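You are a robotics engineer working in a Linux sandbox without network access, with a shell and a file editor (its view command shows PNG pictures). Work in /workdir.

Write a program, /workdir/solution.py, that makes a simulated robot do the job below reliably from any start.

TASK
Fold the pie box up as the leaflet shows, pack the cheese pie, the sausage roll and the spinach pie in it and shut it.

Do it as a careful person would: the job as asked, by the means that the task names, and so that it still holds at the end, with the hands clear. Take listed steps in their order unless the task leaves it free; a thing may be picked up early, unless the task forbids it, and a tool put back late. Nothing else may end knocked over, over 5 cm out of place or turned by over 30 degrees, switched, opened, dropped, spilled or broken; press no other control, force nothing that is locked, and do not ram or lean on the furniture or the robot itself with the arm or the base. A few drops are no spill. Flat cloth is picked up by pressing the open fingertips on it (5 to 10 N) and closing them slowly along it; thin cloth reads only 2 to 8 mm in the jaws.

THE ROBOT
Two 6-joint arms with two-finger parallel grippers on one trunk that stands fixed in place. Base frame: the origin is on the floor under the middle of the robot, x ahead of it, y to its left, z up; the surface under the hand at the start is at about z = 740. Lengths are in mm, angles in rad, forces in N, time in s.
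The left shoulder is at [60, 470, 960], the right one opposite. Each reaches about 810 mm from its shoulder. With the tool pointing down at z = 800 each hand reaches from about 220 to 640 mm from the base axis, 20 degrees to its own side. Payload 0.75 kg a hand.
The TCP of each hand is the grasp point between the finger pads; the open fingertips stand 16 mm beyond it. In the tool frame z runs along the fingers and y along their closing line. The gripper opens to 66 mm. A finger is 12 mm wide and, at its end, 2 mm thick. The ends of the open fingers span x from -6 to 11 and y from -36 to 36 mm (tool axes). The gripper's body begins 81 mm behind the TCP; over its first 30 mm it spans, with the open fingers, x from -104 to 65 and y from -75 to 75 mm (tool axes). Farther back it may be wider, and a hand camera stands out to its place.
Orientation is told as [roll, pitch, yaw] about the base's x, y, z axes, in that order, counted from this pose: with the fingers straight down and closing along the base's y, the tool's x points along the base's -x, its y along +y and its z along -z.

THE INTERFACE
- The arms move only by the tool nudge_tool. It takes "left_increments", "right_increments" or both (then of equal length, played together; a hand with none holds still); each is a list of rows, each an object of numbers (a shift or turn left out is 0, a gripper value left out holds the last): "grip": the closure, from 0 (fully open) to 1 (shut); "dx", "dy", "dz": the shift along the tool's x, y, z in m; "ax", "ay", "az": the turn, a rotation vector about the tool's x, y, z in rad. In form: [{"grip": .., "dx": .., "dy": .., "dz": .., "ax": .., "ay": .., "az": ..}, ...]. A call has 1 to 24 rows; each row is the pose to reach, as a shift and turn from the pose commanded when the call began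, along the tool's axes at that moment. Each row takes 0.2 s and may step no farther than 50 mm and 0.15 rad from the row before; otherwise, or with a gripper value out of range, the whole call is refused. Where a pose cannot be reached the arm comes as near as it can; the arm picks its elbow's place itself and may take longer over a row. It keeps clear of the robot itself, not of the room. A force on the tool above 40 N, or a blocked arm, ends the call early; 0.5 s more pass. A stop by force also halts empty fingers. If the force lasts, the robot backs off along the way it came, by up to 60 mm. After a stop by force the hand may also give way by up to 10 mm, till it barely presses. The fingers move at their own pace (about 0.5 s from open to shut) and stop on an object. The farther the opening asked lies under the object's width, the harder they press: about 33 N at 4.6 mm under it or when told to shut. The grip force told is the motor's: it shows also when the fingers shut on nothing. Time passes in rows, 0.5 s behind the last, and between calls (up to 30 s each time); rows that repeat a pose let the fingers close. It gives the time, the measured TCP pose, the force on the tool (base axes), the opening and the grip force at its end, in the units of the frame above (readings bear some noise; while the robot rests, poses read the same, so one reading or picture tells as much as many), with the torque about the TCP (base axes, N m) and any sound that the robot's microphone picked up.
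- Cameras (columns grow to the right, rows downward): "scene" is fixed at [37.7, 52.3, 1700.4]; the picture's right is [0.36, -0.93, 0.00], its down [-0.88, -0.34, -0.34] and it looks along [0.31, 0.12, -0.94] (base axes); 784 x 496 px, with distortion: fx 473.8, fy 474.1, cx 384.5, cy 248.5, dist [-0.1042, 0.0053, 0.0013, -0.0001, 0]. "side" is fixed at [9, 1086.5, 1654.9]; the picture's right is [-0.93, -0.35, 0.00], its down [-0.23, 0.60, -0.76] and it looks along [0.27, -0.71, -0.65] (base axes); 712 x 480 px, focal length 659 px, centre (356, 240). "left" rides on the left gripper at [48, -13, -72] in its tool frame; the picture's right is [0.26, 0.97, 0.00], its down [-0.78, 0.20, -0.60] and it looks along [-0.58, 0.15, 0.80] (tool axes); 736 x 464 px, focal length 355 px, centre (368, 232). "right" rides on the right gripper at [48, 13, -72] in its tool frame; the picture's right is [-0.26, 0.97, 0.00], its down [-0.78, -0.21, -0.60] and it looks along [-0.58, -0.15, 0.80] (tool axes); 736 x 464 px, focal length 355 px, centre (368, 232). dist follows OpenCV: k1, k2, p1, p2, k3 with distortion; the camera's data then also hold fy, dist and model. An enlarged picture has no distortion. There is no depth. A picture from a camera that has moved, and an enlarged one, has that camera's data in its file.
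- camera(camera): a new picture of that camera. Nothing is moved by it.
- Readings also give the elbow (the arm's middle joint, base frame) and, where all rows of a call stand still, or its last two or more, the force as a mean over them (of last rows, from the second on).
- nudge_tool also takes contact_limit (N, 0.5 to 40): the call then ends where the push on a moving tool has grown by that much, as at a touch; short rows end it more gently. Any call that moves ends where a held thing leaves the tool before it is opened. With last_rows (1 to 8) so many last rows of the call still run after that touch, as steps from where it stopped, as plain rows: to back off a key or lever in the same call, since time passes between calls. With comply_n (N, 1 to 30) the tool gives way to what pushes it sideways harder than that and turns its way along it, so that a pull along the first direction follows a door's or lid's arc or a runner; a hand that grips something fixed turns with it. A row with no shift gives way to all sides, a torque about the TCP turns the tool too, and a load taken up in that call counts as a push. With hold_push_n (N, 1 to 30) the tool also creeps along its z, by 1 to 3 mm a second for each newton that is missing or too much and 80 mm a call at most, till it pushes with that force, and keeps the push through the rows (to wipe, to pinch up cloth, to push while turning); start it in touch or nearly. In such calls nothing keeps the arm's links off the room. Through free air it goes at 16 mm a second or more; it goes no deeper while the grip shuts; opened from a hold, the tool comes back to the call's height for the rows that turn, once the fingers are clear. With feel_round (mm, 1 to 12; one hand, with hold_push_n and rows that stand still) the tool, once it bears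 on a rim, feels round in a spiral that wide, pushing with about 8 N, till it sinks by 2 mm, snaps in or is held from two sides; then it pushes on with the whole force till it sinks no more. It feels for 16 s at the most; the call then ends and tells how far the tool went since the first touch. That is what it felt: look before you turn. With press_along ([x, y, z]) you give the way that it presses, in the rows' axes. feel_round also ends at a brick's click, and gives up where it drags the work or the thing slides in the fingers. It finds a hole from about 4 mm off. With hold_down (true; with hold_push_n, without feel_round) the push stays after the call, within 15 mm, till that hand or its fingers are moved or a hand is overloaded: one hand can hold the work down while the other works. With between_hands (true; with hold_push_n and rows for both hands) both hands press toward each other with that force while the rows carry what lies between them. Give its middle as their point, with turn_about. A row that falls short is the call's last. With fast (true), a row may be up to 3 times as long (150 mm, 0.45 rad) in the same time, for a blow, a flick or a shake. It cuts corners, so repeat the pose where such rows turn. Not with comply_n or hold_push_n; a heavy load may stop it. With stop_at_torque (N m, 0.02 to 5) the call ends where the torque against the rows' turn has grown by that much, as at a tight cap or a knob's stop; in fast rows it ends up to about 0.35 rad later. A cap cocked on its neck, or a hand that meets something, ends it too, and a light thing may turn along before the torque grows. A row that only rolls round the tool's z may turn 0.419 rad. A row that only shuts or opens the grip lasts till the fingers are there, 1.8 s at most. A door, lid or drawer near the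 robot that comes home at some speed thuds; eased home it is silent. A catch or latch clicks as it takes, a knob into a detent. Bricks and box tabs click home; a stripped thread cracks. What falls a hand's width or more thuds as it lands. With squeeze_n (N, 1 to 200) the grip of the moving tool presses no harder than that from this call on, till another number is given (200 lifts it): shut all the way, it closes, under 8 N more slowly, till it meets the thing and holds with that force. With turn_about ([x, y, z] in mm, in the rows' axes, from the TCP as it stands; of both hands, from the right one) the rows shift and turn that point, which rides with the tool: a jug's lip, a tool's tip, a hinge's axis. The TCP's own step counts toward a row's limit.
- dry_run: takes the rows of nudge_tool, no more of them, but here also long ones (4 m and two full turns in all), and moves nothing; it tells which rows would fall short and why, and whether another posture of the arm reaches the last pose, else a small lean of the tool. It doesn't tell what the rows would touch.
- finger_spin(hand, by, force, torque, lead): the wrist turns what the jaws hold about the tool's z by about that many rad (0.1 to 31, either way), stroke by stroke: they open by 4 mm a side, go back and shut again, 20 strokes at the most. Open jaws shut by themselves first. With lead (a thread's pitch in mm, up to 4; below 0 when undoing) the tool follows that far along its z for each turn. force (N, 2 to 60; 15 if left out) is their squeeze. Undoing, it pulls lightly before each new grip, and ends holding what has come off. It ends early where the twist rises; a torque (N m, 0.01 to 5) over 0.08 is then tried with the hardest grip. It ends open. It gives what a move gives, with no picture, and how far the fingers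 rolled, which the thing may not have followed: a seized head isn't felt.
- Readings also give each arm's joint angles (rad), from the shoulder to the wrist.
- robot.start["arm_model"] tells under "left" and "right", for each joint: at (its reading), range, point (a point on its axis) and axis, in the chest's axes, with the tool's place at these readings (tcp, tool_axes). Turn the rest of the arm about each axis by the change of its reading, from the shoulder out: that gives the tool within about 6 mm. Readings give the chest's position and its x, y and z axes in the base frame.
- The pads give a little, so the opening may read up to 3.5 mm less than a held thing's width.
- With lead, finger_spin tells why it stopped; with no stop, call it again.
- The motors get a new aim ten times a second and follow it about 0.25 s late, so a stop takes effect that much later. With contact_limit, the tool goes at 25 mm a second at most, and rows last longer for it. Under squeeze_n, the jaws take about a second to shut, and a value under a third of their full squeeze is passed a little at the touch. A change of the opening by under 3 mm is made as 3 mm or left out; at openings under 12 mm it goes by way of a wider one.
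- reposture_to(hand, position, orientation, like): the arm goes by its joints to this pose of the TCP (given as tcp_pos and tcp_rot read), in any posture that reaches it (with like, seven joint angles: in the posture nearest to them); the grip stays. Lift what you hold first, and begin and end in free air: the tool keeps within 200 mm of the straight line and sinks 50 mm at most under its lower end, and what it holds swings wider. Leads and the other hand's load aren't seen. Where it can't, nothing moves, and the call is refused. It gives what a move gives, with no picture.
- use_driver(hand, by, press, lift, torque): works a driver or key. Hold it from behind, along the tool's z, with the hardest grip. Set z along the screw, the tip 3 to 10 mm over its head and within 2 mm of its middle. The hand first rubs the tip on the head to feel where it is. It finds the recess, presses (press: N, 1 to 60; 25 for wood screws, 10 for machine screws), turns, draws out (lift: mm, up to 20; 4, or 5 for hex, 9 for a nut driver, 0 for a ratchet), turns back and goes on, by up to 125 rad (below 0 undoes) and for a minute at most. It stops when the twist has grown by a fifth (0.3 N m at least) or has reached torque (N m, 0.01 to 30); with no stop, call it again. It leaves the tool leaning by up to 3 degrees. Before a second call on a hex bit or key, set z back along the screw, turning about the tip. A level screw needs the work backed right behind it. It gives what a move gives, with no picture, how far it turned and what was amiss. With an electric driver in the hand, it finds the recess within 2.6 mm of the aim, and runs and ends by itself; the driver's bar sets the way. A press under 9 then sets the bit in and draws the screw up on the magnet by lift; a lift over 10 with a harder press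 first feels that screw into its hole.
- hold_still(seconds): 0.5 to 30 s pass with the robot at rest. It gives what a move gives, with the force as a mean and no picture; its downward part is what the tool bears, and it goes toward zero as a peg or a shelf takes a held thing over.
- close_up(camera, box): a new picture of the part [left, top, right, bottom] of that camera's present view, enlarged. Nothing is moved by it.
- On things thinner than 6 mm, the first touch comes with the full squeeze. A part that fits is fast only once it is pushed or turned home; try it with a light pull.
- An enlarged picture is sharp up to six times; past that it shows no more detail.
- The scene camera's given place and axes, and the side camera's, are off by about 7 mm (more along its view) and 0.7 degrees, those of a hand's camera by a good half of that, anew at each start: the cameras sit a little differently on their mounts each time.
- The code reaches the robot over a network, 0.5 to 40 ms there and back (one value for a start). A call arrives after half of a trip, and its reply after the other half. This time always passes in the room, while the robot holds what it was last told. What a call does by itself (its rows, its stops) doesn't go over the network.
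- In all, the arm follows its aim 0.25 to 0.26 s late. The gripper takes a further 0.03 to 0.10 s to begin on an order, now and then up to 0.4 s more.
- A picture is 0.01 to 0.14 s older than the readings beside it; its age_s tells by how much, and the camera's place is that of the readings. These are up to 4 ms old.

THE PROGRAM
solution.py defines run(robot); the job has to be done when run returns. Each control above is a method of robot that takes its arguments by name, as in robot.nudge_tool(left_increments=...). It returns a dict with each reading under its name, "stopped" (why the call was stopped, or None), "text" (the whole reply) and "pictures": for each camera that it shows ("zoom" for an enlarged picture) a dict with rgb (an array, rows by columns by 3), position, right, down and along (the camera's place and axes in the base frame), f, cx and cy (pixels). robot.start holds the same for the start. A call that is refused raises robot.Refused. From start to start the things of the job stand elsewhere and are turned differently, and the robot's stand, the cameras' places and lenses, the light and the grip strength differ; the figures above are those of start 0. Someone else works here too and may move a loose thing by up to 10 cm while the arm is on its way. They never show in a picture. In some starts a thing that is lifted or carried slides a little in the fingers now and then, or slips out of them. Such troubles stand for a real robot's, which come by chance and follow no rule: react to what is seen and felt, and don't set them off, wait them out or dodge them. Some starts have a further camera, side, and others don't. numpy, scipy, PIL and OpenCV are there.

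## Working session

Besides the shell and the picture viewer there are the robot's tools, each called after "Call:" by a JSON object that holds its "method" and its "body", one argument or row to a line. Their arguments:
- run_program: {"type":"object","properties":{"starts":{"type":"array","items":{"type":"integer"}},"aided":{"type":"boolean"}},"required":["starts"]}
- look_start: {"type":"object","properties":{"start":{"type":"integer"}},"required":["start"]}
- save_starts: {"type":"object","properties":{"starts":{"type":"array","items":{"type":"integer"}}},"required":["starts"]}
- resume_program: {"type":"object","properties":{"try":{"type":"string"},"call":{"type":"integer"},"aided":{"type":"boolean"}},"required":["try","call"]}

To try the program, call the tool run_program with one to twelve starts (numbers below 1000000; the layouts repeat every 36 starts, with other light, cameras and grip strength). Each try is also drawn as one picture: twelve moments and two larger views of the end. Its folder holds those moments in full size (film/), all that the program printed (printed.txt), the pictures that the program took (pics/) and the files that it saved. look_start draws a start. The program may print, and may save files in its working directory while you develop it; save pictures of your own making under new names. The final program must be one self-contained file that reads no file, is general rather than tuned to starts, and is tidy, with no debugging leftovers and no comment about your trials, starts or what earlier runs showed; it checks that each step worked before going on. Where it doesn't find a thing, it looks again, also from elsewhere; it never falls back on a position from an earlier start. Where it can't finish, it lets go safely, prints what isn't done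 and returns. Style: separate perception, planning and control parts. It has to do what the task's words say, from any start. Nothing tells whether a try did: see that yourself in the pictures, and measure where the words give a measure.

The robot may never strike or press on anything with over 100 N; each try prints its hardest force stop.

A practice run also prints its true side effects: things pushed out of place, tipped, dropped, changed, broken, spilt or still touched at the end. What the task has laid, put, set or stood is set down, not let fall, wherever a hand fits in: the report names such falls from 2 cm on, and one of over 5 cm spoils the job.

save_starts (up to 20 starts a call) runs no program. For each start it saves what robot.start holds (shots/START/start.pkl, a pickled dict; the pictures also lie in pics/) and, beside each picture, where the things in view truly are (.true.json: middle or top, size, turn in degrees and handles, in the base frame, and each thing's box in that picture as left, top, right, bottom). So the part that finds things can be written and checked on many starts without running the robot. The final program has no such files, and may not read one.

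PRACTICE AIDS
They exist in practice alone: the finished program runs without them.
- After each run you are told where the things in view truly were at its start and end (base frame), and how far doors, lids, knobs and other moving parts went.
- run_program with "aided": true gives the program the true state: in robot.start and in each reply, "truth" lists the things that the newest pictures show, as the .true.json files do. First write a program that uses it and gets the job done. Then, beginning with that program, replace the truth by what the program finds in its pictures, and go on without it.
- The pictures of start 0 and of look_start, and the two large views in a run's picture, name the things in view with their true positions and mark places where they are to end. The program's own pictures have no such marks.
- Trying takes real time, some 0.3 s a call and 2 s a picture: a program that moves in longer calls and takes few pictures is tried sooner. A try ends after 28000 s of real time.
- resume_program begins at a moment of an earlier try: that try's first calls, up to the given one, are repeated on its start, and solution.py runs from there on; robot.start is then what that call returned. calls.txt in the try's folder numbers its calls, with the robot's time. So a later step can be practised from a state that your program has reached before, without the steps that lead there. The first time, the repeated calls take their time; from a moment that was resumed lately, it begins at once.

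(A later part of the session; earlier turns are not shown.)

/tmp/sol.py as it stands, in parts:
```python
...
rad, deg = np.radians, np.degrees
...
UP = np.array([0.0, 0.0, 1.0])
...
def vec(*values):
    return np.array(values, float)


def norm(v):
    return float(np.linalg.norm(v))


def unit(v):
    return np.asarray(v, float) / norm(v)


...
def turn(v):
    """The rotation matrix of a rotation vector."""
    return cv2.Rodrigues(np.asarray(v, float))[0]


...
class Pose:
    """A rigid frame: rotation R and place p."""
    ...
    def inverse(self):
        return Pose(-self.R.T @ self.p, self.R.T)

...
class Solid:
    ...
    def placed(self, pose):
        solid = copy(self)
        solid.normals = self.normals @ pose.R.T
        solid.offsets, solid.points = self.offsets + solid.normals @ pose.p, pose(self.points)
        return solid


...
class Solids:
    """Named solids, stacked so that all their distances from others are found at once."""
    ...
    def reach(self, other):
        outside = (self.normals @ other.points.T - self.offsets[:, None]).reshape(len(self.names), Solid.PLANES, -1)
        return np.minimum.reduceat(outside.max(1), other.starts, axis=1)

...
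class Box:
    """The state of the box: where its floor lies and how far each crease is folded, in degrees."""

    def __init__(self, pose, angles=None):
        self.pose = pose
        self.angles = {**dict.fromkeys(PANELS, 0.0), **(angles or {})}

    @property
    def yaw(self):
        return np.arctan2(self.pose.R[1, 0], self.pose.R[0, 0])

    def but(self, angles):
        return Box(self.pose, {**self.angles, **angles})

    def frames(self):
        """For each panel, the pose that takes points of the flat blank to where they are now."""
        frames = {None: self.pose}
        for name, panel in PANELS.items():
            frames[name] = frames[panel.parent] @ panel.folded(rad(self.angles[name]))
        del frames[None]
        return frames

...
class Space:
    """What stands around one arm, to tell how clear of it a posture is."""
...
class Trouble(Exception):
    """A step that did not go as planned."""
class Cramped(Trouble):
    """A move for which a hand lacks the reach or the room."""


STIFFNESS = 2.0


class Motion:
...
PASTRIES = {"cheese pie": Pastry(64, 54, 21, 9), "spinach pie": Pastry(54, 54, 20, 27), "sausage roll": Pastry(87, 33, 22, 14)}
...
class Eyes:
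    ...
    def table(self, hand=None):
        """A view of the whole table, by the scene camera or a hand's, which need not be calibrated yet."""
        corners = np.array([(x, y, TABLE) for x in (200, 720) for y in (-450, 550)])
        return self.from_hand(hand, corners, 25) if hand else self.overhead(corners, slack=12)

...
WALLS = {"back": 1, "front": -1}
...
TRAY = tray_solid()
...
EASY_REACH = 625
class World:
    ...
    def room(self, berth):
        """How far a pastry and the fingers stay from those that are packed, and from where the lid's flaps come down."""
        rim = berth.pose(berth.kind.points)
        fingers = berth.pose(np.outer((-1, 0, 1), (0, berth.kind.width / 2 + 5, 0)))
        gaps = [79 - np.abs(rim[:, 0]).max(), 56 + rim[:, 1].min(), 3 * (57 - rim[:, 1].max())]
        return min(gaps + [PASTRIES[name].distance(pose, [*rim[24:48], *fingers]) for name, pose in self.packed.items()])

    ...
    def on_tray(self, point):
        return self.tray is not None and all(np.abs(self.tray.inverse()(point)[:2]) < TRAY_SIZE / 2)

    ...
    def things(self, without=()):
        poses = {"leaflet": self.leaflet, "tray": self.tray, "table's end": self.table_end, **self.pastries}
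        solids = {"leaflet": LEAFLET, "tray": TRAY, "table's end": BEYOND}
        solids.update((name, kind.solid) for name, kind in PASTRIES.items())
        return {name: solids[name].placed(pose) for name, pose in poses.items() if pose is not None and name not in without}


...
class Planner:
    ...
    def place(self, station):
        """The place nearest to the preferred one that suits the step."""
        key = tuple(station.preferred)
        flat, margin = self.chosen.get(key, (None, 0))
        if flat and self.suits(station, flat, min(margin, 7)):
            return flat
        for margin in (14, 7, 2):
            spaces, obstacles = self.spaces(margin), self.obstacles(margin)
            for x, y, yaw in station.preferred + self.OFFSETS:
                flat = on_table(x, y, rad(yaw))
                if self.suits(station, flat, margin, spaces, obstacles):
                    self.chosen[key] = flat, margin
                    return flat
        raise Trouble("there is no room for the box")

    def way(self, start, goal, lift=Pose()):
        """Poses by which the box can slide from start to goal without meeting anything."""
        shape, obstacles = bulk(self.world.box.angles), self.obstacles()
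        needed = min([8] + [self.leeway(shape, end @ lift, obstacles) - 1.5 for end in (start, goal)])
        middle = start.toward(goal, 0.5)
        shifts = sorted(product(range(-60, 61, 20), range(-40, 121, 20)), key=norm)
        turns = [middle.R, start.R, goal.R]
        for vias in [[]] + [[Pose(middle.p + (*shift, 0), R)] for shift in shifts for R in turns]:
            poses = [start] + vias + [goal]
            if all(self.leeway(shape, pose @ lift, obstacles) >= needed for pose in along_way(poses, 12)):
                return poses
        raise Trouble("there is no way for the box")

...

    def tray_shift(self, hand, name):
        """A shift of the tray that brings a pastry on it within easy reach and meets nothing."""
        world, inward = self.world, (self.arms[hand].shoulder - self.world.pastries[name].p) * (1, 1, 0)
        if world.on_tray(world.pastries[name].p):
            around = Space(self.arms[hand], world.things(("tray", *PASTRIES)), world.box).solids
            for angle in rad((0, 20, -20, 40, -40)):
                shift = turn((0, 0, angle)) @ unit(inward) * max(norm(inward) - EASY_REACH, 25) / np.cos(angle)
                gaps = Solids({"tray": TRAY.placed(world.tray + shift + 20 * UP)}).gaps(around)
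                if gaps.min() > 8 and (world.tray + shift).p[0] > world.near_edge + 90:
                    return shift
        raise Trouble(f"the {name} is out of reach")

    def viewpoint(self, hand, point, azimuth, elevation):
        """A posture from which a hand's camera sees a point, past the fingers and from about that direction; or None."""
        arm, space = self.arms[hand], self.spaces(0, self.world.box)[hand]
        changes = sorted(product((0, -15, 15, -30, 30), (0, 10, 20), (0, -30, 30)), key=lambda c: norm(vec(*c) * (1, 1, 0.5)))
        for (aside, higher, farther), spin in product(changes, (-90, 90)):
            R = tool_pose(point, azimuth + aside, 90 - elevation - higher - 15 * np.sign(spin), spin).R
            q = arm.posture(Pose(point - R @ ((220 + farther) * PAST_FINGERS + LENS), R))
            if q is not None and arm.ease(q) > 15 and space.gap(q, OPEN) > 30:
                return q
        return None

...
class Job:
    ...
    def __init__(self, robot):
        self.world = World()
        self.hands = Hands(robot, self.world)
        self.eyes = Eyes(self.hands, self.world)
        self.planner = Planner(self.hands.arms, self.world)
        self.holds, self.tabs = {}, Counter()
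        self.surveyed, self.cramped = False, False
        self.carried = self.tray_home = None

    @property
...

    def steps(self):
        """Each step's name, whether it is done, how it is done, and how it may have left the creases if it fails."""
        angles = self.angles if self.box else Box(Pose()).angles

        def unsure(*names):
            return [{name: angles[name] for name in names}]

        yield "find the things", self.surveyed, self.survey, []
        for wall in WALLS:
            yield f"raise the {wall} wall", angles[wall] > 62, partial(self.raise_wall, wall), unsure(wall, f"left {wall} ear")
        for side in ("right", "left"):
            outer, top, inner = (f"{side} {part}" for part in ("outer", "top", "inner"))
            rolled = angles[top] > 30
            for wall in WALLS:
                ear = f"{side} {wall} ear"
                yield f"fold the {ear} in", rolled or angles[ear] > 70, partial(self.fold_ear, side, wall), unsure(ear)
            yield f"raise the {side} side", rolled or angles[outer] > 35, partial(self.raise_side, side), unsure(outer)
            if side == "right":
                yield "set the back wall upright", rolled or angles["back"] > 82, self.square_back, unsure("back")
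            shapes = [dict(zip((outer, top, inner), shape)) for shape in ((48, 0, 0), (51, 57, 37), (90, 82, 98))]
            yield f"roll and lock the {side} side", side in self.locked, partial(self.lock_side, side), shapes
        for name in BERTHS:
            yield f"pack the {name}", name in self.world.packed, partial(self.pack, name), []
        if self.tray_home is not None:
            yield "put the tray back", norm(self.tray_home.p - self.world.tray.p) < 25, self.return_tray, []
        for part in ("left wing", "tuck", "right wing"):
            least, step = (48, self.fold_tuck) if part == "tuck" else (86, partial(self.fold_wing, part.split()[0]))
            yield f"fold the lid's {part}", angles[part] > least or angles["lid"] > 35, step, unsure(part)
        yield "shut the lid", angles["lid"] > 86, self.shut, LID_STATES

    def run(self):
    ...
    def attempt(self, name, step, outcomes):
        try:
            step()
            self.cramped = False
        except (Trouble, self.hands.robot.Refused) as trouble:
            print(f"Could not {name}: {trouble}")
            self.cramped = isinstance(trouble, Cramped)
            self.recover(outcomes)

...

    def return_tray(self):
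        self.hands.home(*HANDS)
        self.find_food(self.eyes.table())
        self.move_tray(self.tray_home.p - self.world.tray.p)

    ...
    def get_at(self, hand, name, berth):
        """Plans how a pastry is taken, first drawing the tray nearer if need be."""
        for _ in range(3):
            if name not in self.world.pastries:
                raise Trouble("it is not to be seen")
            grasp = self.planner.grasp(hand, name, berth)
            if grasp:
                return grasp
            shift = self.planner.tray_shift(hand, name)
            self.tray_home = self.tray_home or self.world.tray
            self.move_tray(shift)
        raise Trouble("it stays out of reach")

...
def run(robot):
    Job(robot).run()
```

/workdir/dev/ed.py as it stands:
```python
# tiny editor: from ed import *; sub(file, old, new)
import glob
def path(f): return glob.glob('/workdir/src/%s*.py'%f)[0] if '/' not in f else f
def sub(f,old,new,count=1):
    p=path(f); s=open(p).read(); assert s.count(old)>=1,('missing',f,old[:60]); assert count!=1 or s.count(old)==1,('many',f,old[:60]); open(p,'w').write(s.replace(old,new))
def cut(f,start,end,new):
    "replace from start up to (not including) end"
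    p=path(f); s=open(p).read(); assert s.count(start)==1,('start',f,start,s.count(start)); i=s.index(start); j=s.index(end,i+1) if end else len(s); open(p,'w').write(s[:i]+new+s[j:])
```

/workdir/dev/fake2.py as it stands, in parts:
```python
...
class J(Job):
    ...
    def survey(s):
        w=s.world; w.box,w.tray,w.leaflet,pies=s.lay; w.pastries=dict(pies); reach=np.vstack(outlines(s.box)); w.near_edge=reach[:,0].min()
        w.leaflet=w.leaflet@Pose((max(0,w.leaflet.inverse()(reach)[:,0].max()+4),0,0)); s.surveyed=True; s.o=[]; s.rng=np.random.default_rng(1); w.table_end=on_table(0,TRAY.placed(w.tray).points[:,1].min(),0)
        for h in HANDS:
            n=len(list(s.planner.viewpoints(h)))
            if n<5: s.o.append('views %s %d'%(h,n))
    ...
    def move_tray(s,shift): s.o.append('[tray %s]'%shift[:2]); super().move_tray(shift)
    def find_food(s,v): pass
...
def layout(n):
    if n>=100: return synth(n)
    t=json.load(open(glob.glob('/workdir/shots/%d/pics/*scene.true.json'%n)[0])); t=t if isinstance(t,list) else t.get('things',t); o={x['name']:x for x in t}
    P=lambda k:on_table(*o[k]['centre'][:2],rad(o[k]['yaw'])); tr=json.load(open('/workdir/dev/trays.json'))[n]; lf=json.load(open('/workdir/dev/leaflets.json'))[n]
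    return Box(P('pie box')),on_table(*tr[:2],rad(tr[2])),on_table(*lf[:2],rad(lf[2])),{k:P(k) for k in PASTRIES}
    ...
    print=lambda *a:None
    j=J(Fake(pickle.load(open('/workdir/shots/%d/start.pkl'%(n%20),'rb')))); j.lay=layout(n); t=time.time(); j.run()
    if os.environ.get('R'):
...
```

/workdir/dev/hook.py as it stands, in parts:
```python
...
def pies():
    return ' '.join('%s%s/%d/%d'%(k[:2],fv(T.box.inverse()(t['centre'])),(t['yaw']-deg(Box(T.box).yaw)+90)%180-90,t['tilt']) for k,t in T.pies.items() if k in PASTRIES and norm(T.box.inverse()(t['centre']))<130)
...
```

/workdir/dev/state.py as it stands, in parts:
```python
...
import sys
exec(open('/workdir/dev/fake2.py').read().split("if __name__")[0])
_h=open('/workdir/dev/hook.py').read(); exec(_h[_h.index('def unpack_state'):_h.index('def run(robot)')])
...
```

```bash
cd /workdir && cat > /tmp/e.py <<'E'
import sys; sys.path.insert(0,'/workdir/dev')
from ed import *
sub('e_','''    """A move for which a hand lacks the reach or the room."""
''','''    """A move for which a hand lacks the reach or the room."""


class Crowded(Trouble):
    """A step for which the table has no free place within reach."""
''')
sub('i_','raise Trouble("there is no room for the box")','raise Crowded("there is no room for the box")')
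sub('i_','raise Trouble("there is no way for the box")','raise Crowded("there is no way for the box")')
cut('i_','''    def tray_shift(self''','''    def viewpoint(self''','''    def tray_shift(self, wanted):
        """A shift of the tray that goes as far in the wanted direction and meets nothing."""
        world = self.world
        around = Space(self.arms["right"], world.things(("tray", *PASTRIES)), world.box).solids
        for angle in rad((0, 20, -20, 35, -35)):
            shift = turn((0, 0, angle)) @ wanted / np.cos(angle)
            gaps = Solids({"tray": TRAY.placed(world.tray + shift + 20 * UP)}).gaps(around)
            if gaps.min() > 8 and (world.tray + shift).p[0] > world.near_edge + 90:
                return shift
        raise Trouble("the tray cannot be moved")

    def nearer(self, hand, name):
        """The shift of the tray that brings a pastry on it within easy reach."""
        place = self.world.pastries[name].p
        if not self.world.on_tray(place):
            raise Trouble("it is out of reach")
        inward = (self.arms[hand].shoulder - place) * (1, 1, 0)
        return self.tray_shift(unit(inward) * max(norm(inward) - EASY_REACH, 25))

''')
sub('k_','shift = self.planner.tray_shift(hand, name)','shift = self.planner.nearer(hand, name)')
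sub('k_','''        self.surveyed, self.cramped = False, False
        self.carried = self.tray_home = None
''','''        self.surveyed = self.room_made = False
        self.carried = self.tray_home = self.trouble = None
''')
sub('k_','''            self.cramped = False
''','''            self.trouble = None
''')
sub('k_','''            self.cramped = isinstance(trouble, Cramped)
''','''            self.trouble = trouble
''')
sub('k_','''    def steps(self):''','''    @property
    def cramped(self):
        return isinstance(self.trouble, Cramped)

    def steps(self):''')
sub('k_','''        for wall in WALLS:
            yield f"raise the {wall} wall"''','''        if isinstance(self.trouble, Crowded) and self.world.tray is not None:
            yield "make room for the box", self.room_made, self.make_room, []
        for wall in WALLS:
            yield f"raise the {wall} wall"''')
sub('k_','''    def return_tray(self):''','''    def make_room(self):
        """Eases the tray aside, by so little that it can stay there."""
        self.find_food(self.eyes.table())
        self.move_tray(self.planner.tray_shift(vec(0, -30, 0)))
        self.room_made = True

    def return_tray(self):''')
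sub('k_','self.world.tray.p) < 25, self.return_tray','self.world.tray.p) < 15, self.return_tray')
f='/workdir/dev/fake2.py'
sub(f,'''j.lay=layout(n); t=time.time(); j.run()''','''j.lay=layout(n); t=time.time(); j.seed=int(os.environ.get('S',0))
    if j.seed:
        r=np.random.default_rng(j.seed*1000+n); b,tr,l,pies=j.lay; D=lambda P,mm,dg:Pose(P.p+(*r.normal(0,mm,2),0),turn((0,0,rad(r.normal(0,dg))))@P.R); t2=D(tr,3,1)
        j.lay=Box(D(b.pose,3,.7)),t2,D(l,6,1),{k:t2@tr.inverse()@p for k,p in pies.items()}
        for a in j.hands.arms.values(): a.offsets=rad(r.normal(0,1,6))*(.15,.15,.15,1.2,1.2,1.2)
    j.run()''')
sub(f,"s.rng=np.random.default_rng(1);","s.rng=np.random.default_rng(s.seed);")
sub(f,"    TRIES=2\n","    TRIES=3\n")
E
python3 /tmp/e.py && time V=1 W=700 ./fk 21 24
```

```text
21 y272 ty40 ft(425,272,-82) rbw(427,267,-104) [20s] frbei(385,150,-102) rrs(370,140,-92) sbwu(368,167,-83) flbei(392,148,-89) rls(392,148,-89) ralls(381,162,-72) 
   !! pack the cheese pie: there is no room for the box place<stands_for<set_at<pack
   [12s] [tray [  0. -30.]] pcp(359,83,-3) [9s] fllw(385,150,-86) sl(375,149,-86) t812 cpu69
24 y330 ty117 views right 4 ft(361,330,-67) rbw(415,207,-108) [8s] frbei(385,150,-102) rrs(370,140,-92) sbwu(368,155,-83) rls(380,148,-85) ralls(381,150,-72) [tray [-30.1 -69.6]] pcp(335,83,-3) [7s] [tray [30.1 69.6]] fllw(385,150,-86) [10s] sl(375,149,-86) t770 cpu43
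real	1m11.583s
user	1m30.832s
sys	0m0.398s
```

```bash
cd /workdir && ./mk && cat > fkb <<'E'
#!/bin/bash
# fkb OUT SEED N... : one-core offline batch with noise
export OMP_NUM_THREADS=1 N=1; o=$1; export S=$2; shift 2
nice python3 dev/fake2.py "$@" >> $o 2>&1
E
chmod +x fkb; rm -f /tmp/b1.txt; (setsid ./fkb /tmp/b1.txt 1 $(seq 0 31) > /dev/null 2>&1 &); sleep 2
```

```text
(no output)
```

Call:
{"method": "run_program", "body": {
  "starts": [24,25,27,57,60],
  "aided": true
}}

```text
start 24: the program ran to its end; ended at 1011 s after 577 calls; force stops 0; side effects: none; picture: runs/083_start24/film.png
truly, at the start (base frame, mm): pie box middle [361.0, 330.0, 741.0], turned -67.0 degrees; cheese pie middle [538.0, 36.0, 754.0], turned 149.0 degrees; pie box inside top [364.0, 331.0, 742.0], turned -67.0 degrees; sausage roll middle [492.0, -39.0, 755.0], turned 149.0 degrees; spinach pie middle [446.0, -114.0, 754.0], turned 149.0 degrees; dehumidifier fan middle [530.0, -490.0, 910.0], turned to -0.0 degrees (shut 0.0, open 360.0); pie box front wall middle [278.0, 294.0, 741.0], turned to 0.0 degrees (shut 90.0, open 0.0); pie box left outer wall middle [312.0, 443.0, 741.0], turned to -0.0 degrees (shut 90.0, open 0.0); pie box left front ear middle [234.0, 400.0, 741.0], turned to -0.0 degrees (shut 90.0, open 0.0); pie box back wall middle [444.0, 366.0, 741.0], turned to -0.0 degrees (shut 90.0, open 0.0); pie box left wall top middle [298.0, 474.0, 741.0], turned to 0.0 degrees (shut 90.0, open 0.0); pie box right front ear middle [324.0, 189.0, 741.0], turned to -0.0 degrees (shut 90.0, open 0.0); pie box left back ear middle [397.0, 470.0, 741.0], turned to 0.0 degrees (shut 90.0, open 0.0); pie box right outer wall middle [409.0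, 217.0, 741.0], turned to -0.0 degrees (shut 90.0, open 0.0); pie box left inner wall middle [285.0, 505.0, 741.0], turned to 0.0 degrees (shut 90.0, open 0.0); pie box right wall top middle [423.0, 185.0, 741.0], turned to 0.0 degrees (shut 90.0, open 0.0)
truly, at the end (base frame, mm): pie box middle [367.0, 155.0, 741.0], turned -84.0 degrees; cheese pie middle [355.0, 190.0, 752.0], turned -176.0 degrees; pie box inside top [371.0, 155.0, 742.0], turned -84.0 degrees; sausage roll middle [409.0, 130.0, 753.0], turned 95.0 degrees; spinach pie middle [364.0, 116.0, 752.0], turned -72.0 degrees; dehumidifier fan middle [530.0, -490.0, 910.0], turned to -0.0 degrees (shut 0.0, open 360.0); dehumidifier switch middle [402.0, -670.0, 915.0], turned to -0.0 degrees (shut 0.0, open 56.0); pie box left wall top middle [358.0, 243.0, 805.0], turned to 88.1 degrees (shut 90.0, open 0.0); pie box left outer wall middle [358.0, 245.0, 773.0], turned to 89.6 degrees (shut 90.0, open 0.0); pie box left lid wing middle [358.0, 237.0, 779.0], turned to 89.7 degrees (shut 90.0, open 0.0); pie box left inner wall middle [358.0, 240.0, 774.0], turned to 91.2 degrees (shut 90.0, open 0.0); pie box left front ear middle [325.0, 240.0, 772.0], turned to 89.5 degrees (shut 90.0, open 0.0); pie box left back ear middle [390.0, 246.0, 771.0], turned to 89.5 degrees (shut 90.0, open 0.0); pie box lid middle [367.0, 155.0, 803.0], turned to 91.4 degrees (shut 90.0, open 0.0); pie box front wall middle [308.0, 149.0, 773.0], turned to 89.4 degrees (shut 90.0, open 0.0); pie box tuck flap middle [310.0, 149.0, 772.0], turned to 88.2 degrees (shut 90.0, open 0.0)
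truly, parts that move: dehumidifier fan turns from 0 (shut) to 360 (open) degrees: -0 at the start, -0 to -0 on the way, -0 at the end; pie box front wall turns from 90 (shut) to 0 (open) degrees: 0 at the start, 0 to 144.2 on the way, 89.4 at the end; pie box left outer wall turns from 90 (shut) to 0 (open) degrees: -0 at the start, -0.3 to 90.4 on the way, 89.6 at the end; pie box left front ear turns from 90 (shut) to 0 (open) degrees: -0 at the start, -27.5 to 155.5 on the way, 89.5 at the end; pie box back wall turns from 90 (shut) to 0 (open) degrees: -0 at the start, -0 to 148.1 on the way, 90.7 at the end; pie box left wall top turns from 90 (shut) to 0 (open) degrees: 0 at the start, -0.3 to 103 on the way, 88.1 at the end; pie box right front ear turns from 90 (shut) to 0 (open) degrees: -0 at the start, -7 to 151.8 on the way, 89.5 at the end; pie box left back ear turns from 90 (shut) to 0 (open) degrees: 0 at the start, -27.1 to 155.8 on the way, 89.5 at the end
The box is folded, packed and shut.

start 25: the program ran to its end; ended at 915 s after 519 calls; force stops 0; side effects: none; picture: runs/083_start25/film.png
truly, at the start (base frame, mm): pie box middle [303.0, 21.0, 741.0], turned -97.0 degrees; cheese pie middle [491.0, -265.0, 754.0], turned 107.0 degrees; pie box inside top [307.0, 20.0, 742.0], turned -97.0 degrees; sausage roll middle [407.0, -290.0, 755.0], turned 107.0 degrees; spinach pie middle [323.0, -315.0, 754.0], turned 107.0 degrees; pastry tray middle [407.0, -290.0, 744.0], turned 107.0 degrees; pie box front wall middle [214.0, 32.0, 741.0], turned to 0.0 degrees (shut 90.0, open 0.0); pie box left outer wall middle [318.0, 143.0, 741.0], turned to -0.0 degrees (shut 90.0, open 0.0); pie box back wall middle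 [393.0, 10.0, 741.0], turned to -0.0 degrees (shut 90.0, open 0.0); pie box left front ear middle [229.0, 145.0, 741.0], turned to -0.0 degrees (shut 90.0, open 0.0); pie box left wall top middle [322.0, 177.0, 741.0], turned to 0.0 degrees (shut 90.0, open 0.0); pie box left back ear middle [405.0, 124.0, 741.0], turned to 0.0 degrees (shut 90.0, open 0.0); pie box right outer wall middle [288.0, -101.0, 741.0], turned to -0.0 degrees (shut 90.0, open 0.0); pie box right front ear middle [201.0, -82.0, 741.0], turned to -0.0 degrees (shut 90.0, open 0.0); pie box left inner wall middle [326.0, 211.0, 741.0], turned to 0.0 degrees (shut 90.0, open 0.0); pie box right back ear middle [378.0, -103.0, 741.0], turned to 0.0 degrees (shut 90.0, open 0.0)
truly, at the end (base frame, mm): pie box middle [372.0, 151.0, 741.0], turned -85.0 degrees; cheese pie middle [354.0, 189.0, 752.0], turned -176.0 degrees; pie box inside top [376.0, 152.0, 742.0], turned -85.0 degrees; sausage roll middle [413.0, 124.0, 753.0], turned -88.0 degrees; spinach pie middle [358.0, 113.0, 752.0], turned -96.0 degrees; pie box left wall top middle [364.0, 240.0, 805.0], turned to 89.1 degrees (shut 90.0, open 0.0); pie box left outer wall middle [364.0, 242.0, 773.0], turned to 89.6 degrees (shut 90.0, open 0.0); pie box left lid wing middle [365.0, 233.0, 779.0], turned to 92.0 degrees (shut 90.0, open 0.0); pie box left front ear middle [332.0, 237.0, 772.0], turned to 89.5 degrees (shut 90.0, open 0.0); pie box left inner wall middle [365.0, 237.0, 774.0], turned to 90.2 degrees (shut 90.0, open 0.0); pie box left back ear middle [396.0, 242.0, 771.0], turned to 89.5 degrees (shut 90.0, open 0.0); pastry tray middle [407.0, -290.0, 744.0], turned 107.0 degrees; dehumidifier fan middle [480.0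, -740.0, 910.0], turned to -0.0 degrees (shut 0.0, open 360.0); pie box lid middle [373.0, 151.0, 803.0], turned to 91.5 degrees (shut 90.0, open 0.0); pie box front wall middle [314.0, 146.0, 773.0], turned to 89.4 degrees (shut 90.0, open 0.0); pie box tuck flap middle [316.0, 146.0, 772.0], turned to 88.1 degrees (shut 90.0, open 0.0)
truly, parts that move: pie box front wall turns from 90 (shut) to 0 (open) degrees: 0 at the start, 0 to 142.9 on the way, 89.4 at the end; pie box left outer wall turns from 90 (shut) to 0 (open) degrees: -0 at the start, -0.1 to 90.4 on the way, 89.6 at the end; pie box back wall turns from 90 (shut) to 0 (open) degrees: -0 at the start, -0 to 148.3 on the way, 90.6 at the end; pie box left front ear turns from 90 (shut) to 0 (open) degrees: -0 at the start, -26.5 to 153.7 on the way, 89.5 at the end; pie box left wall top turns from 90 (shut) to 0 (open) degrees: 0 at the start, -0.3 to 103.6 on the way, 89.1 at the end; pie box left back ear turns from 90 (shut) to 0 (open) degrees: 0 at the start, -26.4 to 154 on the way, 89.5 at the end; pie box right outer wall turns from 90 (shut) to 0 (open) degrees: -0 at the start, -2.6 to 90.4 on the way, 89.6 at the end; pie box right front ear turns from 90 (shut) to 0 (open) degrees: -0 at the start, -6.1 to 149.7 on the way, 89.5 at the end
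The box is folded, packed and shut.

start 27: the program ran to its end; ended at 919 s after 531 calls; force stops 0; side effects: none; picture: runs/083_start27/film.png
truly, at the start (base frame, mm): pie box middle [320.0, 163.0, 741.0], turned -88.0 degrees; cheese pie middle [492.0, -158.0, 755.0], turned 82.0 degrees; pie box inside top [324.0, 163.0, 742.0], turned -88.0 degrees; sausage roll middle [405.0, -146.0, 756.0], turned 82.0 degrees; spinach pie middle [318.0, -134.0, 755.0], turned 82.0 degrees; pie box back wall middle [410.0, 166.0, 741.0], turned to -0.1 degrees (shut 90.0, open 0.0); pie box left back ear middle [405.0, 280.0, 741.0], turned to -0.0 degrees (shut 90.0, open 0.0); pie box left outer wall middle [316.0, 286.0, 741.0], turned to 0.0 degrees (shut 90.0, open 0.0); pie box lid middle [499.0, 168.0, 741.0], turned to 0.0 degrees (shut 90.0, open 0.0); pie box right back ear middle [412.0, 51.0, 741.0], turned to -0.0 degrees (shut 90.0, open 0.0); pie box front wall middle [230.0, 161.0, 741.0], turned to 0.0 degrees (shut 90.0, open 0.0); pie box left wall top middle [315.0, 320.0, 741.0], turned to -0.0 degrees (shut 90.0, open 0.0); pie box right outer wall middle [323.0, 40.0, 741.0], turned to 0.1 degrees (shut 90.0, open 0.0); pie box left lid wing middle [498.0, 275.0, 741.0], turned to 0.0 degrees (shut 90.0, open 0.0); pie box left front ear middle [228.0, 275.0, 741.0], turned to 0.0 degrees (shut 90.0, open 0.0); pie box right lid wing middle [504.0, 62.0, 741.0], turned to -0.0 degrees (shut 90.0, open 0.0)
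truly, at the end (base frame, mm): pie box middle [360.0, 150.0, 741.0], turned -85.0 degrees; cheese pie middle [348.0, 188.0, 752.0], turned -179.0 degrees; pie box inside top [364.0, 150.0, 742.0], turned -85.0 degrees; sausage roll middle [401.0, 127.0, 753.0], turned -86.0 degrees; spinach pie middle [355.0, 112.0, 752.0], turned -138.0 degrees; dehumidifier fan middle [480.0, -590.0, 910.0], turned to -0.0 degrees (shut 0.0, open 360.0); pie box left wall top middle [353.0, 238.0, 805.0], turned to 88.8 degrees (shut 90.0, open 0.0); pie box left outer wall middle [353.0, 240.0, 773.0], turned to 89.6 degrees (shut 90.0, open 0.0); pie box left lid wing middle [354.0, 231.0, 779.0], turned to 92.5 degrees (shut 90.0, open 0.0); pie box left inner wall middle [353.0, 235.0, 774.0], turned to 90.5 degrees (shut 90.0, open 0.0); pie box left front ear middle [321.0, 235.0, 772.0], turned to 89.5 degrees (shut 90.0, open 0.0); pie box left back ear middle [385.0, 241.0, 771.0], turned to 89.5 degrees (shut 90.0, open 0.0); dehumidifier switch middle [351.0, -770.0, 915.0], turned to -0.0 degrees (shut 0.0, open 56.0); pie box lid middle [361.0, 150.0, 803.0], turned to 91.5 degrees (shut 90.0, open 0.0); pie box front wall middle [302.0, 145.0, 773.0], turned to 89.4 degrees (shut 90.0, open 0.0); pie box tuck flap middle [304.0, 145.0, 772.0], turned to 88.1 degrees (shut 90.0, open 0.0)
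truly, parts that move: pie box back wall turns from 90 (shut) to 0 (open) degrees: -0.1 at the start, -0.1 to 148.2 on the way, 90.6 at the end; pie box left back ear turns from 90 (shut) to 0 (open) degrees: -0 at the start, -26.4 to 153.8 on the way, 89.5 at the end; pie box left outer wall turns from 90 (shut) to 0 (open) degrees: 0 at the start, -0.7 to 90.4 on the way, 89.6 at the end; pie box lid turns from 90 (shut) to 0 (open) degrees: 0 at the start, -3.1 to 91.5 on the way, 91.5 at the end; pie box right back ear turns from 90 (shut) to 0 (open) degrees: -0 at the start, -21.4 to 159.4 on the way, 89.5 at the end; pie box front wall turns from 90 (shut) to 0 (open) degrees: 0 at the start, 0 to 144.5 on the way, 89.4 at the end; pie box left wall top turns from 90 (shut) to 0 (open) degrees: -0 at the start, -0.2 to 103.5 on the way, 88.8 at the end; pie box right outer wall turns from 90 (shut) to 0 (open) degrees: 0.1 at the start, -3.6 to 90.4 on the way, 89.6 at the end
The box is folded, packed and shut.

start 57: the program ran to its end; ended at 1136 s after 647 calls; force stops 0; side effects: none; picture: runs/083_start57/film.png
truly, at the start (base frame, mm): pie box middle [425.0, 272.0, 741.0], turned -82.0 degrees; cheese pie middle [377.0, -40.0, 754.0], turned -102.0 degrees; pie box inside top [429.0, 273.0, 742.0], turned -82.0 degrees; sausage roll middle [463.0, -58.0, 755.0], turned -102.0 degrees; spinach pie middle [549.0, -76.0, 754.0], turned -102.0 degrees; pie box front wall middle [336.0, 260.0, 741.0], turned to 0.0 degrees (shut 90.0, open 0.0); pie box right front ear middle [353.0, 147.0, 741.0], turned to -0.0 degrees (shut 90.0, open 0.0); pie box right outer wall middle [442.0, 151.0, 741.0], turned to -0.0 degrees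 (shut 90.0, open 0.0); pie box right wall top middle [447.0, 117.0, 741.0], turned to 0.0 degrees (shut 90.0, open 0.0); pie box left front ear middle [321.0, 373.0, 741.0], turned to -0.0 degrees (shut 90.0, open 0.0); pie box back wall middle [515.0, 285.0, 741.0], turned to -0.0 degrees (shut 90.0, open 0.0); pie box right inner wall middle [451.0, 83.0, 741.0], turned to 0.0 degrees (shut 90.0, open 0.0); pie box left outer wall middle [408.0, 394.0, 741.0], turned to -0.0 degrees (shut 90.0, open 0.0); pie box right back ear middle [529.0, 171.0, 741.0], turned to 0.0 degrees (shut 90.0, open 0.0); pie box left wall top middle [403.0, 428.0, 741.0], turned to 0.0 degrees (shut 90.0, open 0.0); pie box left back ear middle [497.0, 398.0, 741.0], turned to 0.0 degrees (shut 90.0, open 0.0)
truly, at the end (base frame, mm): pie box middle [374.0, 153.0, 741.0], turned -86.0 degrees; cheese pie middle [357.0, 190.0, 752.0], turned 3.0 degrees; pie box inside top [378.0, 154.0, 742.0], turned -86.0 degrees; sausage roll middle [414.0, 123.0, 753.0], turned 94.0 degrees; spinach pie middle [366.0, 118.0, 752.0], turned -81.0 degrees; dehumidifier fan middle [580.0, -540.0, 910.0], turned to -0.0 degrees (shut 0.0, open 360.0); pie box left wall top middle [368.0, 242.0, 805.0], turned to 88.7 degrees (shut 90.0, open 0.0); pie box left outer wall middle [368.0, 244.0, 773.0], turned to 89.6 degrees (shut 90.0, open 0.0); pie box left lid wing middle [367.0, 235.0, 780.0], turned to 92.2 degrees (shut 90.0, open 0.0); pie box left front ear middle [335.0, 239.0, 772.0], turned to 89.5 degrees (shut 90.0, open 0.0); pie box left inner wall middle [368.0, 239.0, 774.0], turned to 90.6 degrees (shut 90.0, open 0.0); pie box left back ear middle [400.0, 244.0, 771.0], turned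 to 89.5 degrees (shut 90.0, open 0.0); pie box lid middle [375.0, 153.0, 805.0], turned to 89.6 degrees (shut 90.0, open 0.0); pie box tuck flap middle [318.0, 149.0, 775.0], turned to 90.0 degrees (shut 90.0, open 0.0); pie box front wall middle [316.0, 149.0, 773.0], turned to 89.4 degrees (shut 90.0, open 0.0); pie box back wall middle [432.0, 158.0, 773.0], turned to 90.8 degrees (shut 90.0, open 0.0)
truly, parts that move: pie box front wall turns from 90 (shut) to 0 (open) degrees: 0 at the start, -0.1 to 142.7 on the way, 89.4 at the end; pie box right front ear turns from 90 (shut) to 0 (open) degrees: -0 at the start, -5.9 to 147.5 on the way, 89.5 at the end; pie box right outer wall turns from 90 (shut) to 0 (open) degrees: -0 at the start, -2.3 to 90.4 on the way, 89.6 at the end; pie box right wall top turns from 90 (shut) to 0 (open) degrees: 0 at the start, -0.2 to 100.2 on the way, 88.9 at the end; pie box left front ear turns from 90 (shut) to 0 (open) degrees: -0 at the start, -27.4 to 153 on the way, 89.5 at the end; pie box back wall turns from 90 (shut) to 0 (open) degrees: -0 at the start, -0 to 147.6 on the way, 90.8 at the end; pie box right inner wall turns from 90 (shut) to 0 (open) degrees: 0 at the start, 0 to 107.9 on the way, 90.5 at the end; pie box left outer wall turns from 90 (shut) to 0 (open) degrees: -0 at the start, -0.3 to 90.4 on the way, 89.6 at the end
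The box is folded, packed and shut.

start 60: the program ran to its end; ended at 995 s after 569 calls; force stops 0; side effects: none; picture: runs/083_start60/film.png
truly, at the start (base frame, mm): pie box middle [361.0, 330.0, 741.0], turned -67.0 degrees; cheese pie middle [538.0, 36.0, 754.0], turned 149.0 degrees; pie box inside top [364.0, 331.0, 742.0], turned -67.0 degrees; sausage roll middle [492.0, -39.0, 755.0], turned 149.0 degrees; spinach pie middle [446.0, -114.0, 754.0], turned 149.0 degrees; pie box back wall middle [444.0, 366.0, 741.0], turned to -0.0 degrees (shut 90.0, open 0.0); pie box left outer wall middle [312.0, 443.0, 741.0], turned to -0.0 degrees (shut 90.0, open 0.0); pie box left back ear middle [397.0, 470.0, 741.0], turned to 0.0 degrees (shut 90.0, open 0.0); pie box left wall top middle [298.0, 474.0, 741.0], turned to 0.0 degrees (shut 90.0, open 0.0); pie box front wall middle [278.0, 294.0, 741.0], turned to 0.0 degrees (shut 90.0, open 0.0); pie box left front ear middle [233.0, 400.0, 741.0], turned to -0.0 degrees (shut 90.0, open 0.0); pie box lid middle [526.0, 401.0, 741.0], turned to -0.0 degrees (shut 90.0, open 0.0); pie box left inner wall middle [285.0, 505.0, 741.0], turned to 0.0 degrees (shut 90.0, open 0.0); pie box left lid wing middle [485.0, 500.0, 741.0], turned to 0.0 degrees (shut 90.0, open 0.0); pie box right back ear middle [488.0, 260.0, 741.0], turned to 0.0 degrees (shut 90.0, open 0.0); pie box right outer wall middle [409.0, 217.0, 741.0], turned to -0.0 degrees (shut 90.0, open 0.0)
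truly, at the end (base frame, mm): pie box middle [371.0, 154.0, 741.0], turned -85.0 degrees; cheese pie middle [353.0, 192.0, 752.0], turned 5.0 degrees; sausage roll middle [413.0, 127.0, 753.0], turned 94.0 degrees; spinach pie middle [358.0, 116.0, 752.0], turned -70.0 degrees; dehumidifier fan middle [530.0, -490.0, 910.0], turned to -0.0 degrees (shut 0.0, open 360.0); dehumidifier switch middle [402.0, -670.0, 915.0], turned to -0.0 degrees (shut 0.0, open 56.0); pie box left wall top middle [363.0, 243.0, 805.0], turned to 89.3 degrees (shut 90.0, open 0.0); pie box left outer wall middle [363.0, 245.0, 773.0], turned to 89.6 degrees (shut 90.0, open 0.0); pie box left lid wing middle [364.0, 236.0, 779.0], turned to 90.3 degrees (shut 90.0, open 0.0); pie box left front ear middle [331.0, 240.0, 772.0], turned to 89.5 degrees (shut 90.0, open 0.0); pie box left inner wall middle [363.0, 240.0, 774.0], turned to 90.1 degrees (shut 90.0, open 0.0); pie box left back ear middle [395.0, 245.0, 771.0], turned to 89.5 degrees (shut 90.0, open 0.0); pie box lid middle [371.0, 154.0, 803.0], turned to 91.4 degrees (shut 90.0, open 0.0); pie box front wall middle [312.0, 149.0, 773.0], turned to 89.4 degrees (shut 90.0, open 0.0); pie box tuck flap middle [314.0, 149.0, 772.0], turned to 88.2 degrees (shut 90.0, open 0.0); pie box back wall middle [429.0, 159.0, 773.0], turned to 90.6 degrees (shut 90.0, open 0.0)
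truly, parts that move: pie box back wall turns from 90 (shut) to 0 (open) degrees: -0 at the start, -0 to 147.9 on the way, 90.6 at the end; pie box left outer wall turns from 90 (shut) to 0 (open) degrees: -0 at the start, -0.3 to 90.4 on the way, 89.6 at the end; pie box left back ear turns from 90 (shut) to 0 (open) degrees: 0 at the start, -26.2 to 154 on the way, 89.5 at the end; pie box left wall top turns from 90 (shut) to 0 (open) degrees: 0 at the start, -0.3 to 103.6 on the way, 89.3 at the end; pie box front wall turns from 90 (shut) to 0 (open) degrees: 0 at the start, 0 to 143.4 on the way, 89.4 at the end; pie box left front ear turns from 90 (shut) to 0 (open) degrees: -0 at the start, -27.9 to 153.3 on the way, 89.5 at the end; pie box lid turns from 90 (shut) to 0 (open) degrees: -0 at the start, -1.3 to 91.5 on the way, 91.4 at the end; pie box left inner wall turns from 90 (shut) to 0 (open) degrees: 0 at the start, 0 to 106.8 on the way, 90.1 at the end
The box is folded, packed and shut.
```

```bash
cd /workdir; cat /tmp/b1.txt | cut -c1-220; ./lg 83:57 | cut -c1-200 | head -60; grep -h "^== pack the ch" -A14 runs/083_start24/log.txt | cut -c1-170 | head -40; grep -c . runs/083_start27/log.txt; grep "^== pack the sau" -A30 runs/083_start27/log.txt | cut -c1-170 | head -34
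```

```text
runs/083_start57
== find the things  #0 t0 cpu1 box(425,272,-82)  
  cal left [ 0.1 -0.2  0.2 -0.4  2.2 -4.3] [-1.1  1.6 -4.2] [ 0.3 -0.   2.3]
  cal right [ 0.1  0.  -0.   0.6  0.5  0.1] [2.4 0.7 3.7] [-0.4 -0.4 -0.4]
  blank err [-1.1 -7.5  0. ] [0.  0.  0.2] leaflet [721.  272.2 740. ] tray [455. -57. 740.] ['sausage roll', 'cheese pie', 'spinach pie']
== raise the back wall  #38 t81 cpu10 box(425,272,-82)  
  look #42 v2 ag0.96/437 0.6s d[-1 -8 -0] r[-0 -0 0] 
  look #49 v2 ag0.93/431 0.7s d[1 -7 -0] r[-0 0 0] 
  look #53 v2 ag0.93/434 0.6s d[1 -7 -0] r[-0 0 0] 
  look #63 v1 ag0.98/389 0.6s d[2 -7 -0] r[-0 0 0] 
  look #73 v2 ag0.98/470 0.8s d[2 -7 -0] r[-0 -0 0] 
  look #80 v2 ag0.93/511 0.8s d[2 -6 -0] r[-0 -0 -0] 
  look #84 v2 ag0.94/524 0.6s d[2 -6 -0] r[-0 -0 -0] 
  look #94 v1 ag0.94/363 0.5s d[3 -7 -0] r[-0 0 -0] 
  look #104 v2 ag0.96/499 0.6s d[2 -7 -0] r[-0 -0 -0] 
  look #111 v2 ag0.92/457 0.9s d[2 -7 -0] r[-0 -0 1] 
  look #115 v2 ag0.93/462 0.7s d[2 -7 -0] r[-0 -0 1] 
  look #125 v1 ag0.94/364 0.5s d[2 -7 -0] r[-0 0 -0] 
  look #135 v2 ag0.94/469 0.7s d[2 -7 -0] r[-0 -0 -0] 
  look #142 v2 ag0.93/468 0.9s d[2 -7 -0] r[-0 -0 0] 
  look #146 v2 ag0.93/466 0.7s d[2 -7 -0] r[-0 -0 0] 
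  look #160 v5 ag0.18/87 5.1s d[2 -8 0] r[-0 0 0] 
  look #170 v2 ag0.94/454 0.6s d[2 -7 -0] r[-0 0 0] 
  look #177 v2 ag0.93/441 0.6s d[1 -7 0] r[-0 0 -0] 
  look #183 v2 ag0.92/406 0.6s d[1 -7 -0] r[-0 -0 -0] 
  look #188 v2 ag0.87/356 0.5s d[1 -7 -0] r[-0 -0 -0] 
  look #197 v2 ag0.90/430 0.9s d[1 -7 -0] r[-0 -0 -0] 
  look #205 v2 ag0.94/535 0.5s d[1 -7 -0] r[-0 0 -0] 
  look #213 v2 ag0.71/384 0.9s d[3 -6 3] r[2 -2 -0] RFE-4 
  look #224 v1 ag0.98/352 0.7s d[3 -6 -0] r[-0 -0 1] 
== raise the front wall  #224 t397 cpu69 box(418,274,-114) BW=87 RBE=-8 
  look #229 v3 ag0.98/418 0.8s d[3 -6 -0] r[-0 -0 1] 
  look #235 v3 ag0.97/410 0.7s d[3 -6 -0] r[-0 -0 1] 
  look #245 v3 ag0.95/463 1.1s d[3 -6 -0] r[0 -0 1] 
  look #252 v2 ag0.97/561 0.7s d[3 -6 -0] r[-0 -0 -0] 
  look #260 v2 ag0.96/550 1.0s d[4 -6 -2] r[-0 -0 0] FW-10 LFE+5 
  look #270 v1 ag0.97/351 0.6s d[3 -6 -0] r[-0 -0 -0] 
== fold the right back ear in  #270 t478 cpu76 box(418,272,-115) FW=85 BW=80 RBE=-8 
  look #273 v2 ag0.99/443 0.7s d[3 -6 -0] r[-0 -0 -0] 
  look #279 v2 ag0.89/357 0.6s d[1 -6 -2] r[-0 -1 0] 
  look #292 v3 ag0.93/476 1.3s d[2 -6 -2] r[-0 0 -0] 
== fold the right front ear in  #292 t517 cpu80 box(393,160,-101) z41 tilt16 FW=89 BW=67 LT=7 LI=6 RBE=96 
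  look #304 v3 ag0.92/481 1.2s d[1 -6 -2] r[-0 0 -0] 
== raise the right side  #304 t541 cpu81 box(392,159,-101) z41 tilt16 FW=89 BW=67 LT=7 LI=6 RFE=88 RBE=96 
  look #308 v2 ag0.92/370 0.8s d[1 -7 -1] r[1 -0 0] 
  look #322 v3 ag0.92/588 1.4s d[1 -6 -2] r[0 -0 0] 
== set the back wall upright  #322 t578 cpu84 box(377,144,-92) z32 tilt12 FW=88 BW=67 LT=5 LI=5 RFE=88 RBE=96 RO=48 
  look #326 v2 ag0.89/361 0.6s d[0 -6 -1] r[-0 -0 0] 
  look #330 v2 ag0.92/441 0.6s d[0 -6 -0] r[-0 -0 0] 
  look #334 v2 ag0.80/396 0.5s d[-0 -7 -0] r[-0 -0 0] 
  look #343 v2 ag0.96/508 0.6s d[0 -7 -0] r[0 -0 -0] RBE+5 
== roll and lock the right side  #343 t608 cpu87 box(379,164,-83) FW=85 BW=87 RFE=87 RBE=89 RO=46 
  look #347 v2 ag0.92/411 0.6s d[1 -6 -0] r[-0 -0 -0] 
  look #371 v3 ag0.98/320 0.7s d[0 -6 -0] r[-1 0 -0] 
== fold the left back ear in  #371 t652 cpu90 box(382,163,-83) FW=90 BW=87 
  look #377 v2 ag0.98/319 0.4s d[-1 -6 0] r[-0 0 -0] 
  look #393 v3 ag0.94/411 1.1s d[-0 -6 0] r[0 -0 0] 
== fold the left front ear in  #393 t692 cpu92 box(383,162,-83) FW=90 BW=88 LBE=94 
  look #405 v3 ag0.95/390 1.0s d[-0 -6 -0] r[0 -0 1] 
== raise the left side  #405 t716 cpu93 box(383,162,-83) FW=90 BW=88 LFE=91 LBE=94 
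== pack the cheese pie  #363 t646 cpu59 box(391,164,-76) FW=88 BW=88 
    #364 pk w28 F[-1 -1 2] in tool [90 66 75] z14 yaw149 tilt0 [94 7 32] 
    #364 t647 r[94 7 32] w28 F[1 -1 2] box(391,164,-76) FW=88 BW=88 
    #365 pk w28 F[4 9 -2] in tool [91 66 146] z14 yaw149 tilt0 [93 -23 96] 
    #366 pk w28 F[4 1 -0] in tool [-346 335 256] z14 yaw149 tilt0 [557 -148 271] 
    #366 t658 r[557 -148 271] w28 F[0 4 -0] box(391,164,-76) FW=89 BW=89 
    #367 pk w28 F[4 0 2] in tool [-220 488 274] z14 yaw149 tilt0 [584 -214 275] 
  look #370 v2 ag0.95/445 0.4s d[2 5 0] r[-0 0 -1] 
    #372 t664 l[-85 10 44] w5 F[-1 -1 1] box(390,165,-76) FW=89 BW=89 
    #373 t670 l[-83 3 46] w5 F[-1 6 5] box(333,87,-2) FW=89 BW=89 
    #374 t670 l[-84 4 46] w5 F[-1 6 5] box(333,86,-2) FW=89 BW=89 
  look #376 v2 ag0.89/269 0.4s d[5 0 1] r[-0 -0 -1] 
  look #380 v1 ag0.99/299 0.2s d[5 1 0] r[-0 0 -0] 
    #382 pk w38 F[1 1 1] in tool [-46 226 50] z14 yaw149 tilt0 [52 -215 47] 
    #383 pk w38 F[-4 -2 6] in tool [-46 228 5] z14 yaw149 tilt0 [50 -216 5] 
341
== pack the sausage roll  #375 t653 cpu55 box(350,70,-3) FW=89 BW=89 ch[-40 -10 12]/88/0
    #376 pk w66 F[4 0 2] in tool [-43 261 311] z15 yaw83 tilt0 [8 -511 277] ch[-40 -10 12]/88/0
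    #378 pk w66 F[-4 -5 1] in tool [9 1 72] z15 yaw83 tilt0 [66 -212 71] ch[-40 -10 12]/88/0
  spot #379 sa [0 4] -1
    #380 pk w66 F[4 6 -2] in tool [7 0 72] z15 yaw83 tilt0 [65 -214 71] ch[-40 -10 12]/88/0
    #381 pk w66 F[1 0 1] in tool [7 -1 32] z15 yaw83 tilt0 [64 -214 31] ch[-40 -10 12]/88/0
  spot #382 sa [1 6] -1
    #383 pk w66 F[-4 -4 1] in tool [8 -0 32] z15 yaw83 tilt0 [65 -213 31] ch[-40 -10 12]/88/0
    #384 pk w66 F[1 1 2] in tool [10 1 14] z15 yaw83 tilt0 [66 -211 13] ch[-40 -10 12]/88/0
    #385 pk w66 F[-0 1 2] in tool [10 1 14] z15 yaw83 tilt0 [66 -211 13] ch[-40 -10 12]/88/0
    #386 pk w27 F[2 1 4] in tool [7 1 11] z15 yaw82 tilt0 [66 -213 10] ch[-40 -10 12]/88/0
    #387 pk w27 F[-2 -0 -3] in tool [8 1 12] z105 yaw81 tilt0 [64 -213 101] ch[-40 -10 12]/88/0
    #388 pk w27 F[-3 -6 -0] in tool [6 -3 11] z107 yaw-2 tilt31 [21 0 104] ch[-40 -10 12]/88/0 sa[17 -5 107]/1/31
  look #390 v2 ag0.93/444 0.4s d[-0 7 -0] r[0 0 0] 
    #391 pk w27 F[-4 -8 1] in tool [6 -3 11] z43 yaw-2 tilt31 [27 38 40] ch[-40 -10 12]/88/0 sa[23 32 43]/1/31
    #392 pk w27 F[-4 -9 6] in tool [7 -3 12] z25 yaw-2 tilt32 [28 43 23] ch[-40 -10 12]/87/0 sa[24 37 25]/1/32
    #392 t679 r[28 43 23] w27 F[-4 -9 6] box(350,70,-3) FW=90 BW=89 
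    #393 pk w37 F[-3 -4 4] in tool [6 -7 24] z13 yaw-4 tilt0 [28 43 24] ch[-40 -10 12]/87/0 sa[24 41 13]/-1/0
    #393 t679 r[28 43 24] w37 F[-2 -4 4] box(351,71,-3) FW=91 BW=89 
    #394 pk w37 F[-2 -4 3] in tool [6 -6 23] z13 yaw-3 tilt0 [28 43 22] ch[-40 -10 12]/87/0 sa[24 41 13]/0/0
    #395 pk w37 F[5 7 -1] in tool [-8 -14 115] z13 yaw-3 tilt0 [19 0 105] ch[-39 -11 12]/87/0 sa[24 40 13]/0/0
    #395 t682 r[19 0 105] w37 F[4 7 -1] box(351,72,-3) FW=91 BW=89 
    #396 pk w66 F[4 4 -2] in tool [-0 26 159] z13 yaw-3 tilt0 [-2 -56 119] ch[-39 -11 12]/87/0 sa[24 40 13]/0/0
  look #398 v2 ag0.96/578 0.3s d[-1 6 -0] r[-0 0 0] 
  spot #399 ch [-1 -3] -2 sa [-4 -3] +0
  packed ch[-39 -11 12]/87/0 sa[24 40 13]/0/0
== pack the spinach pie  #399 t686 cpu57 box(351,72,-3) FW=91 BW=89 ch[-39 -11 12]/87/0 sa[24 40 13]/0/0
    #400 pk w66 F[2 0 1] in tool [43 261 315] z14 yaw83 tilt0 [5 -511 278] ch[-39 -11 12]/87/0 sa[24 40 13]/0/0
    #402 pk w66 F[-3 -4 1] in tool [4 -5 75] z14 yaw83 tilt0 [-24 -205 73] ch[-39 -11 12]/87/0 sa[24 40 13]/0/0
  spot #403 sp [2 5] +0
    #404 pk w66 F[3 2 -1] in tool [4 -5 74] z14 yaw83 tilt0 [-24 -206 71] ch[-39 -11 12]/87/0 sa[24 40 13]/0/0cat: /tmp/b1.txt: No such file or directory
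```

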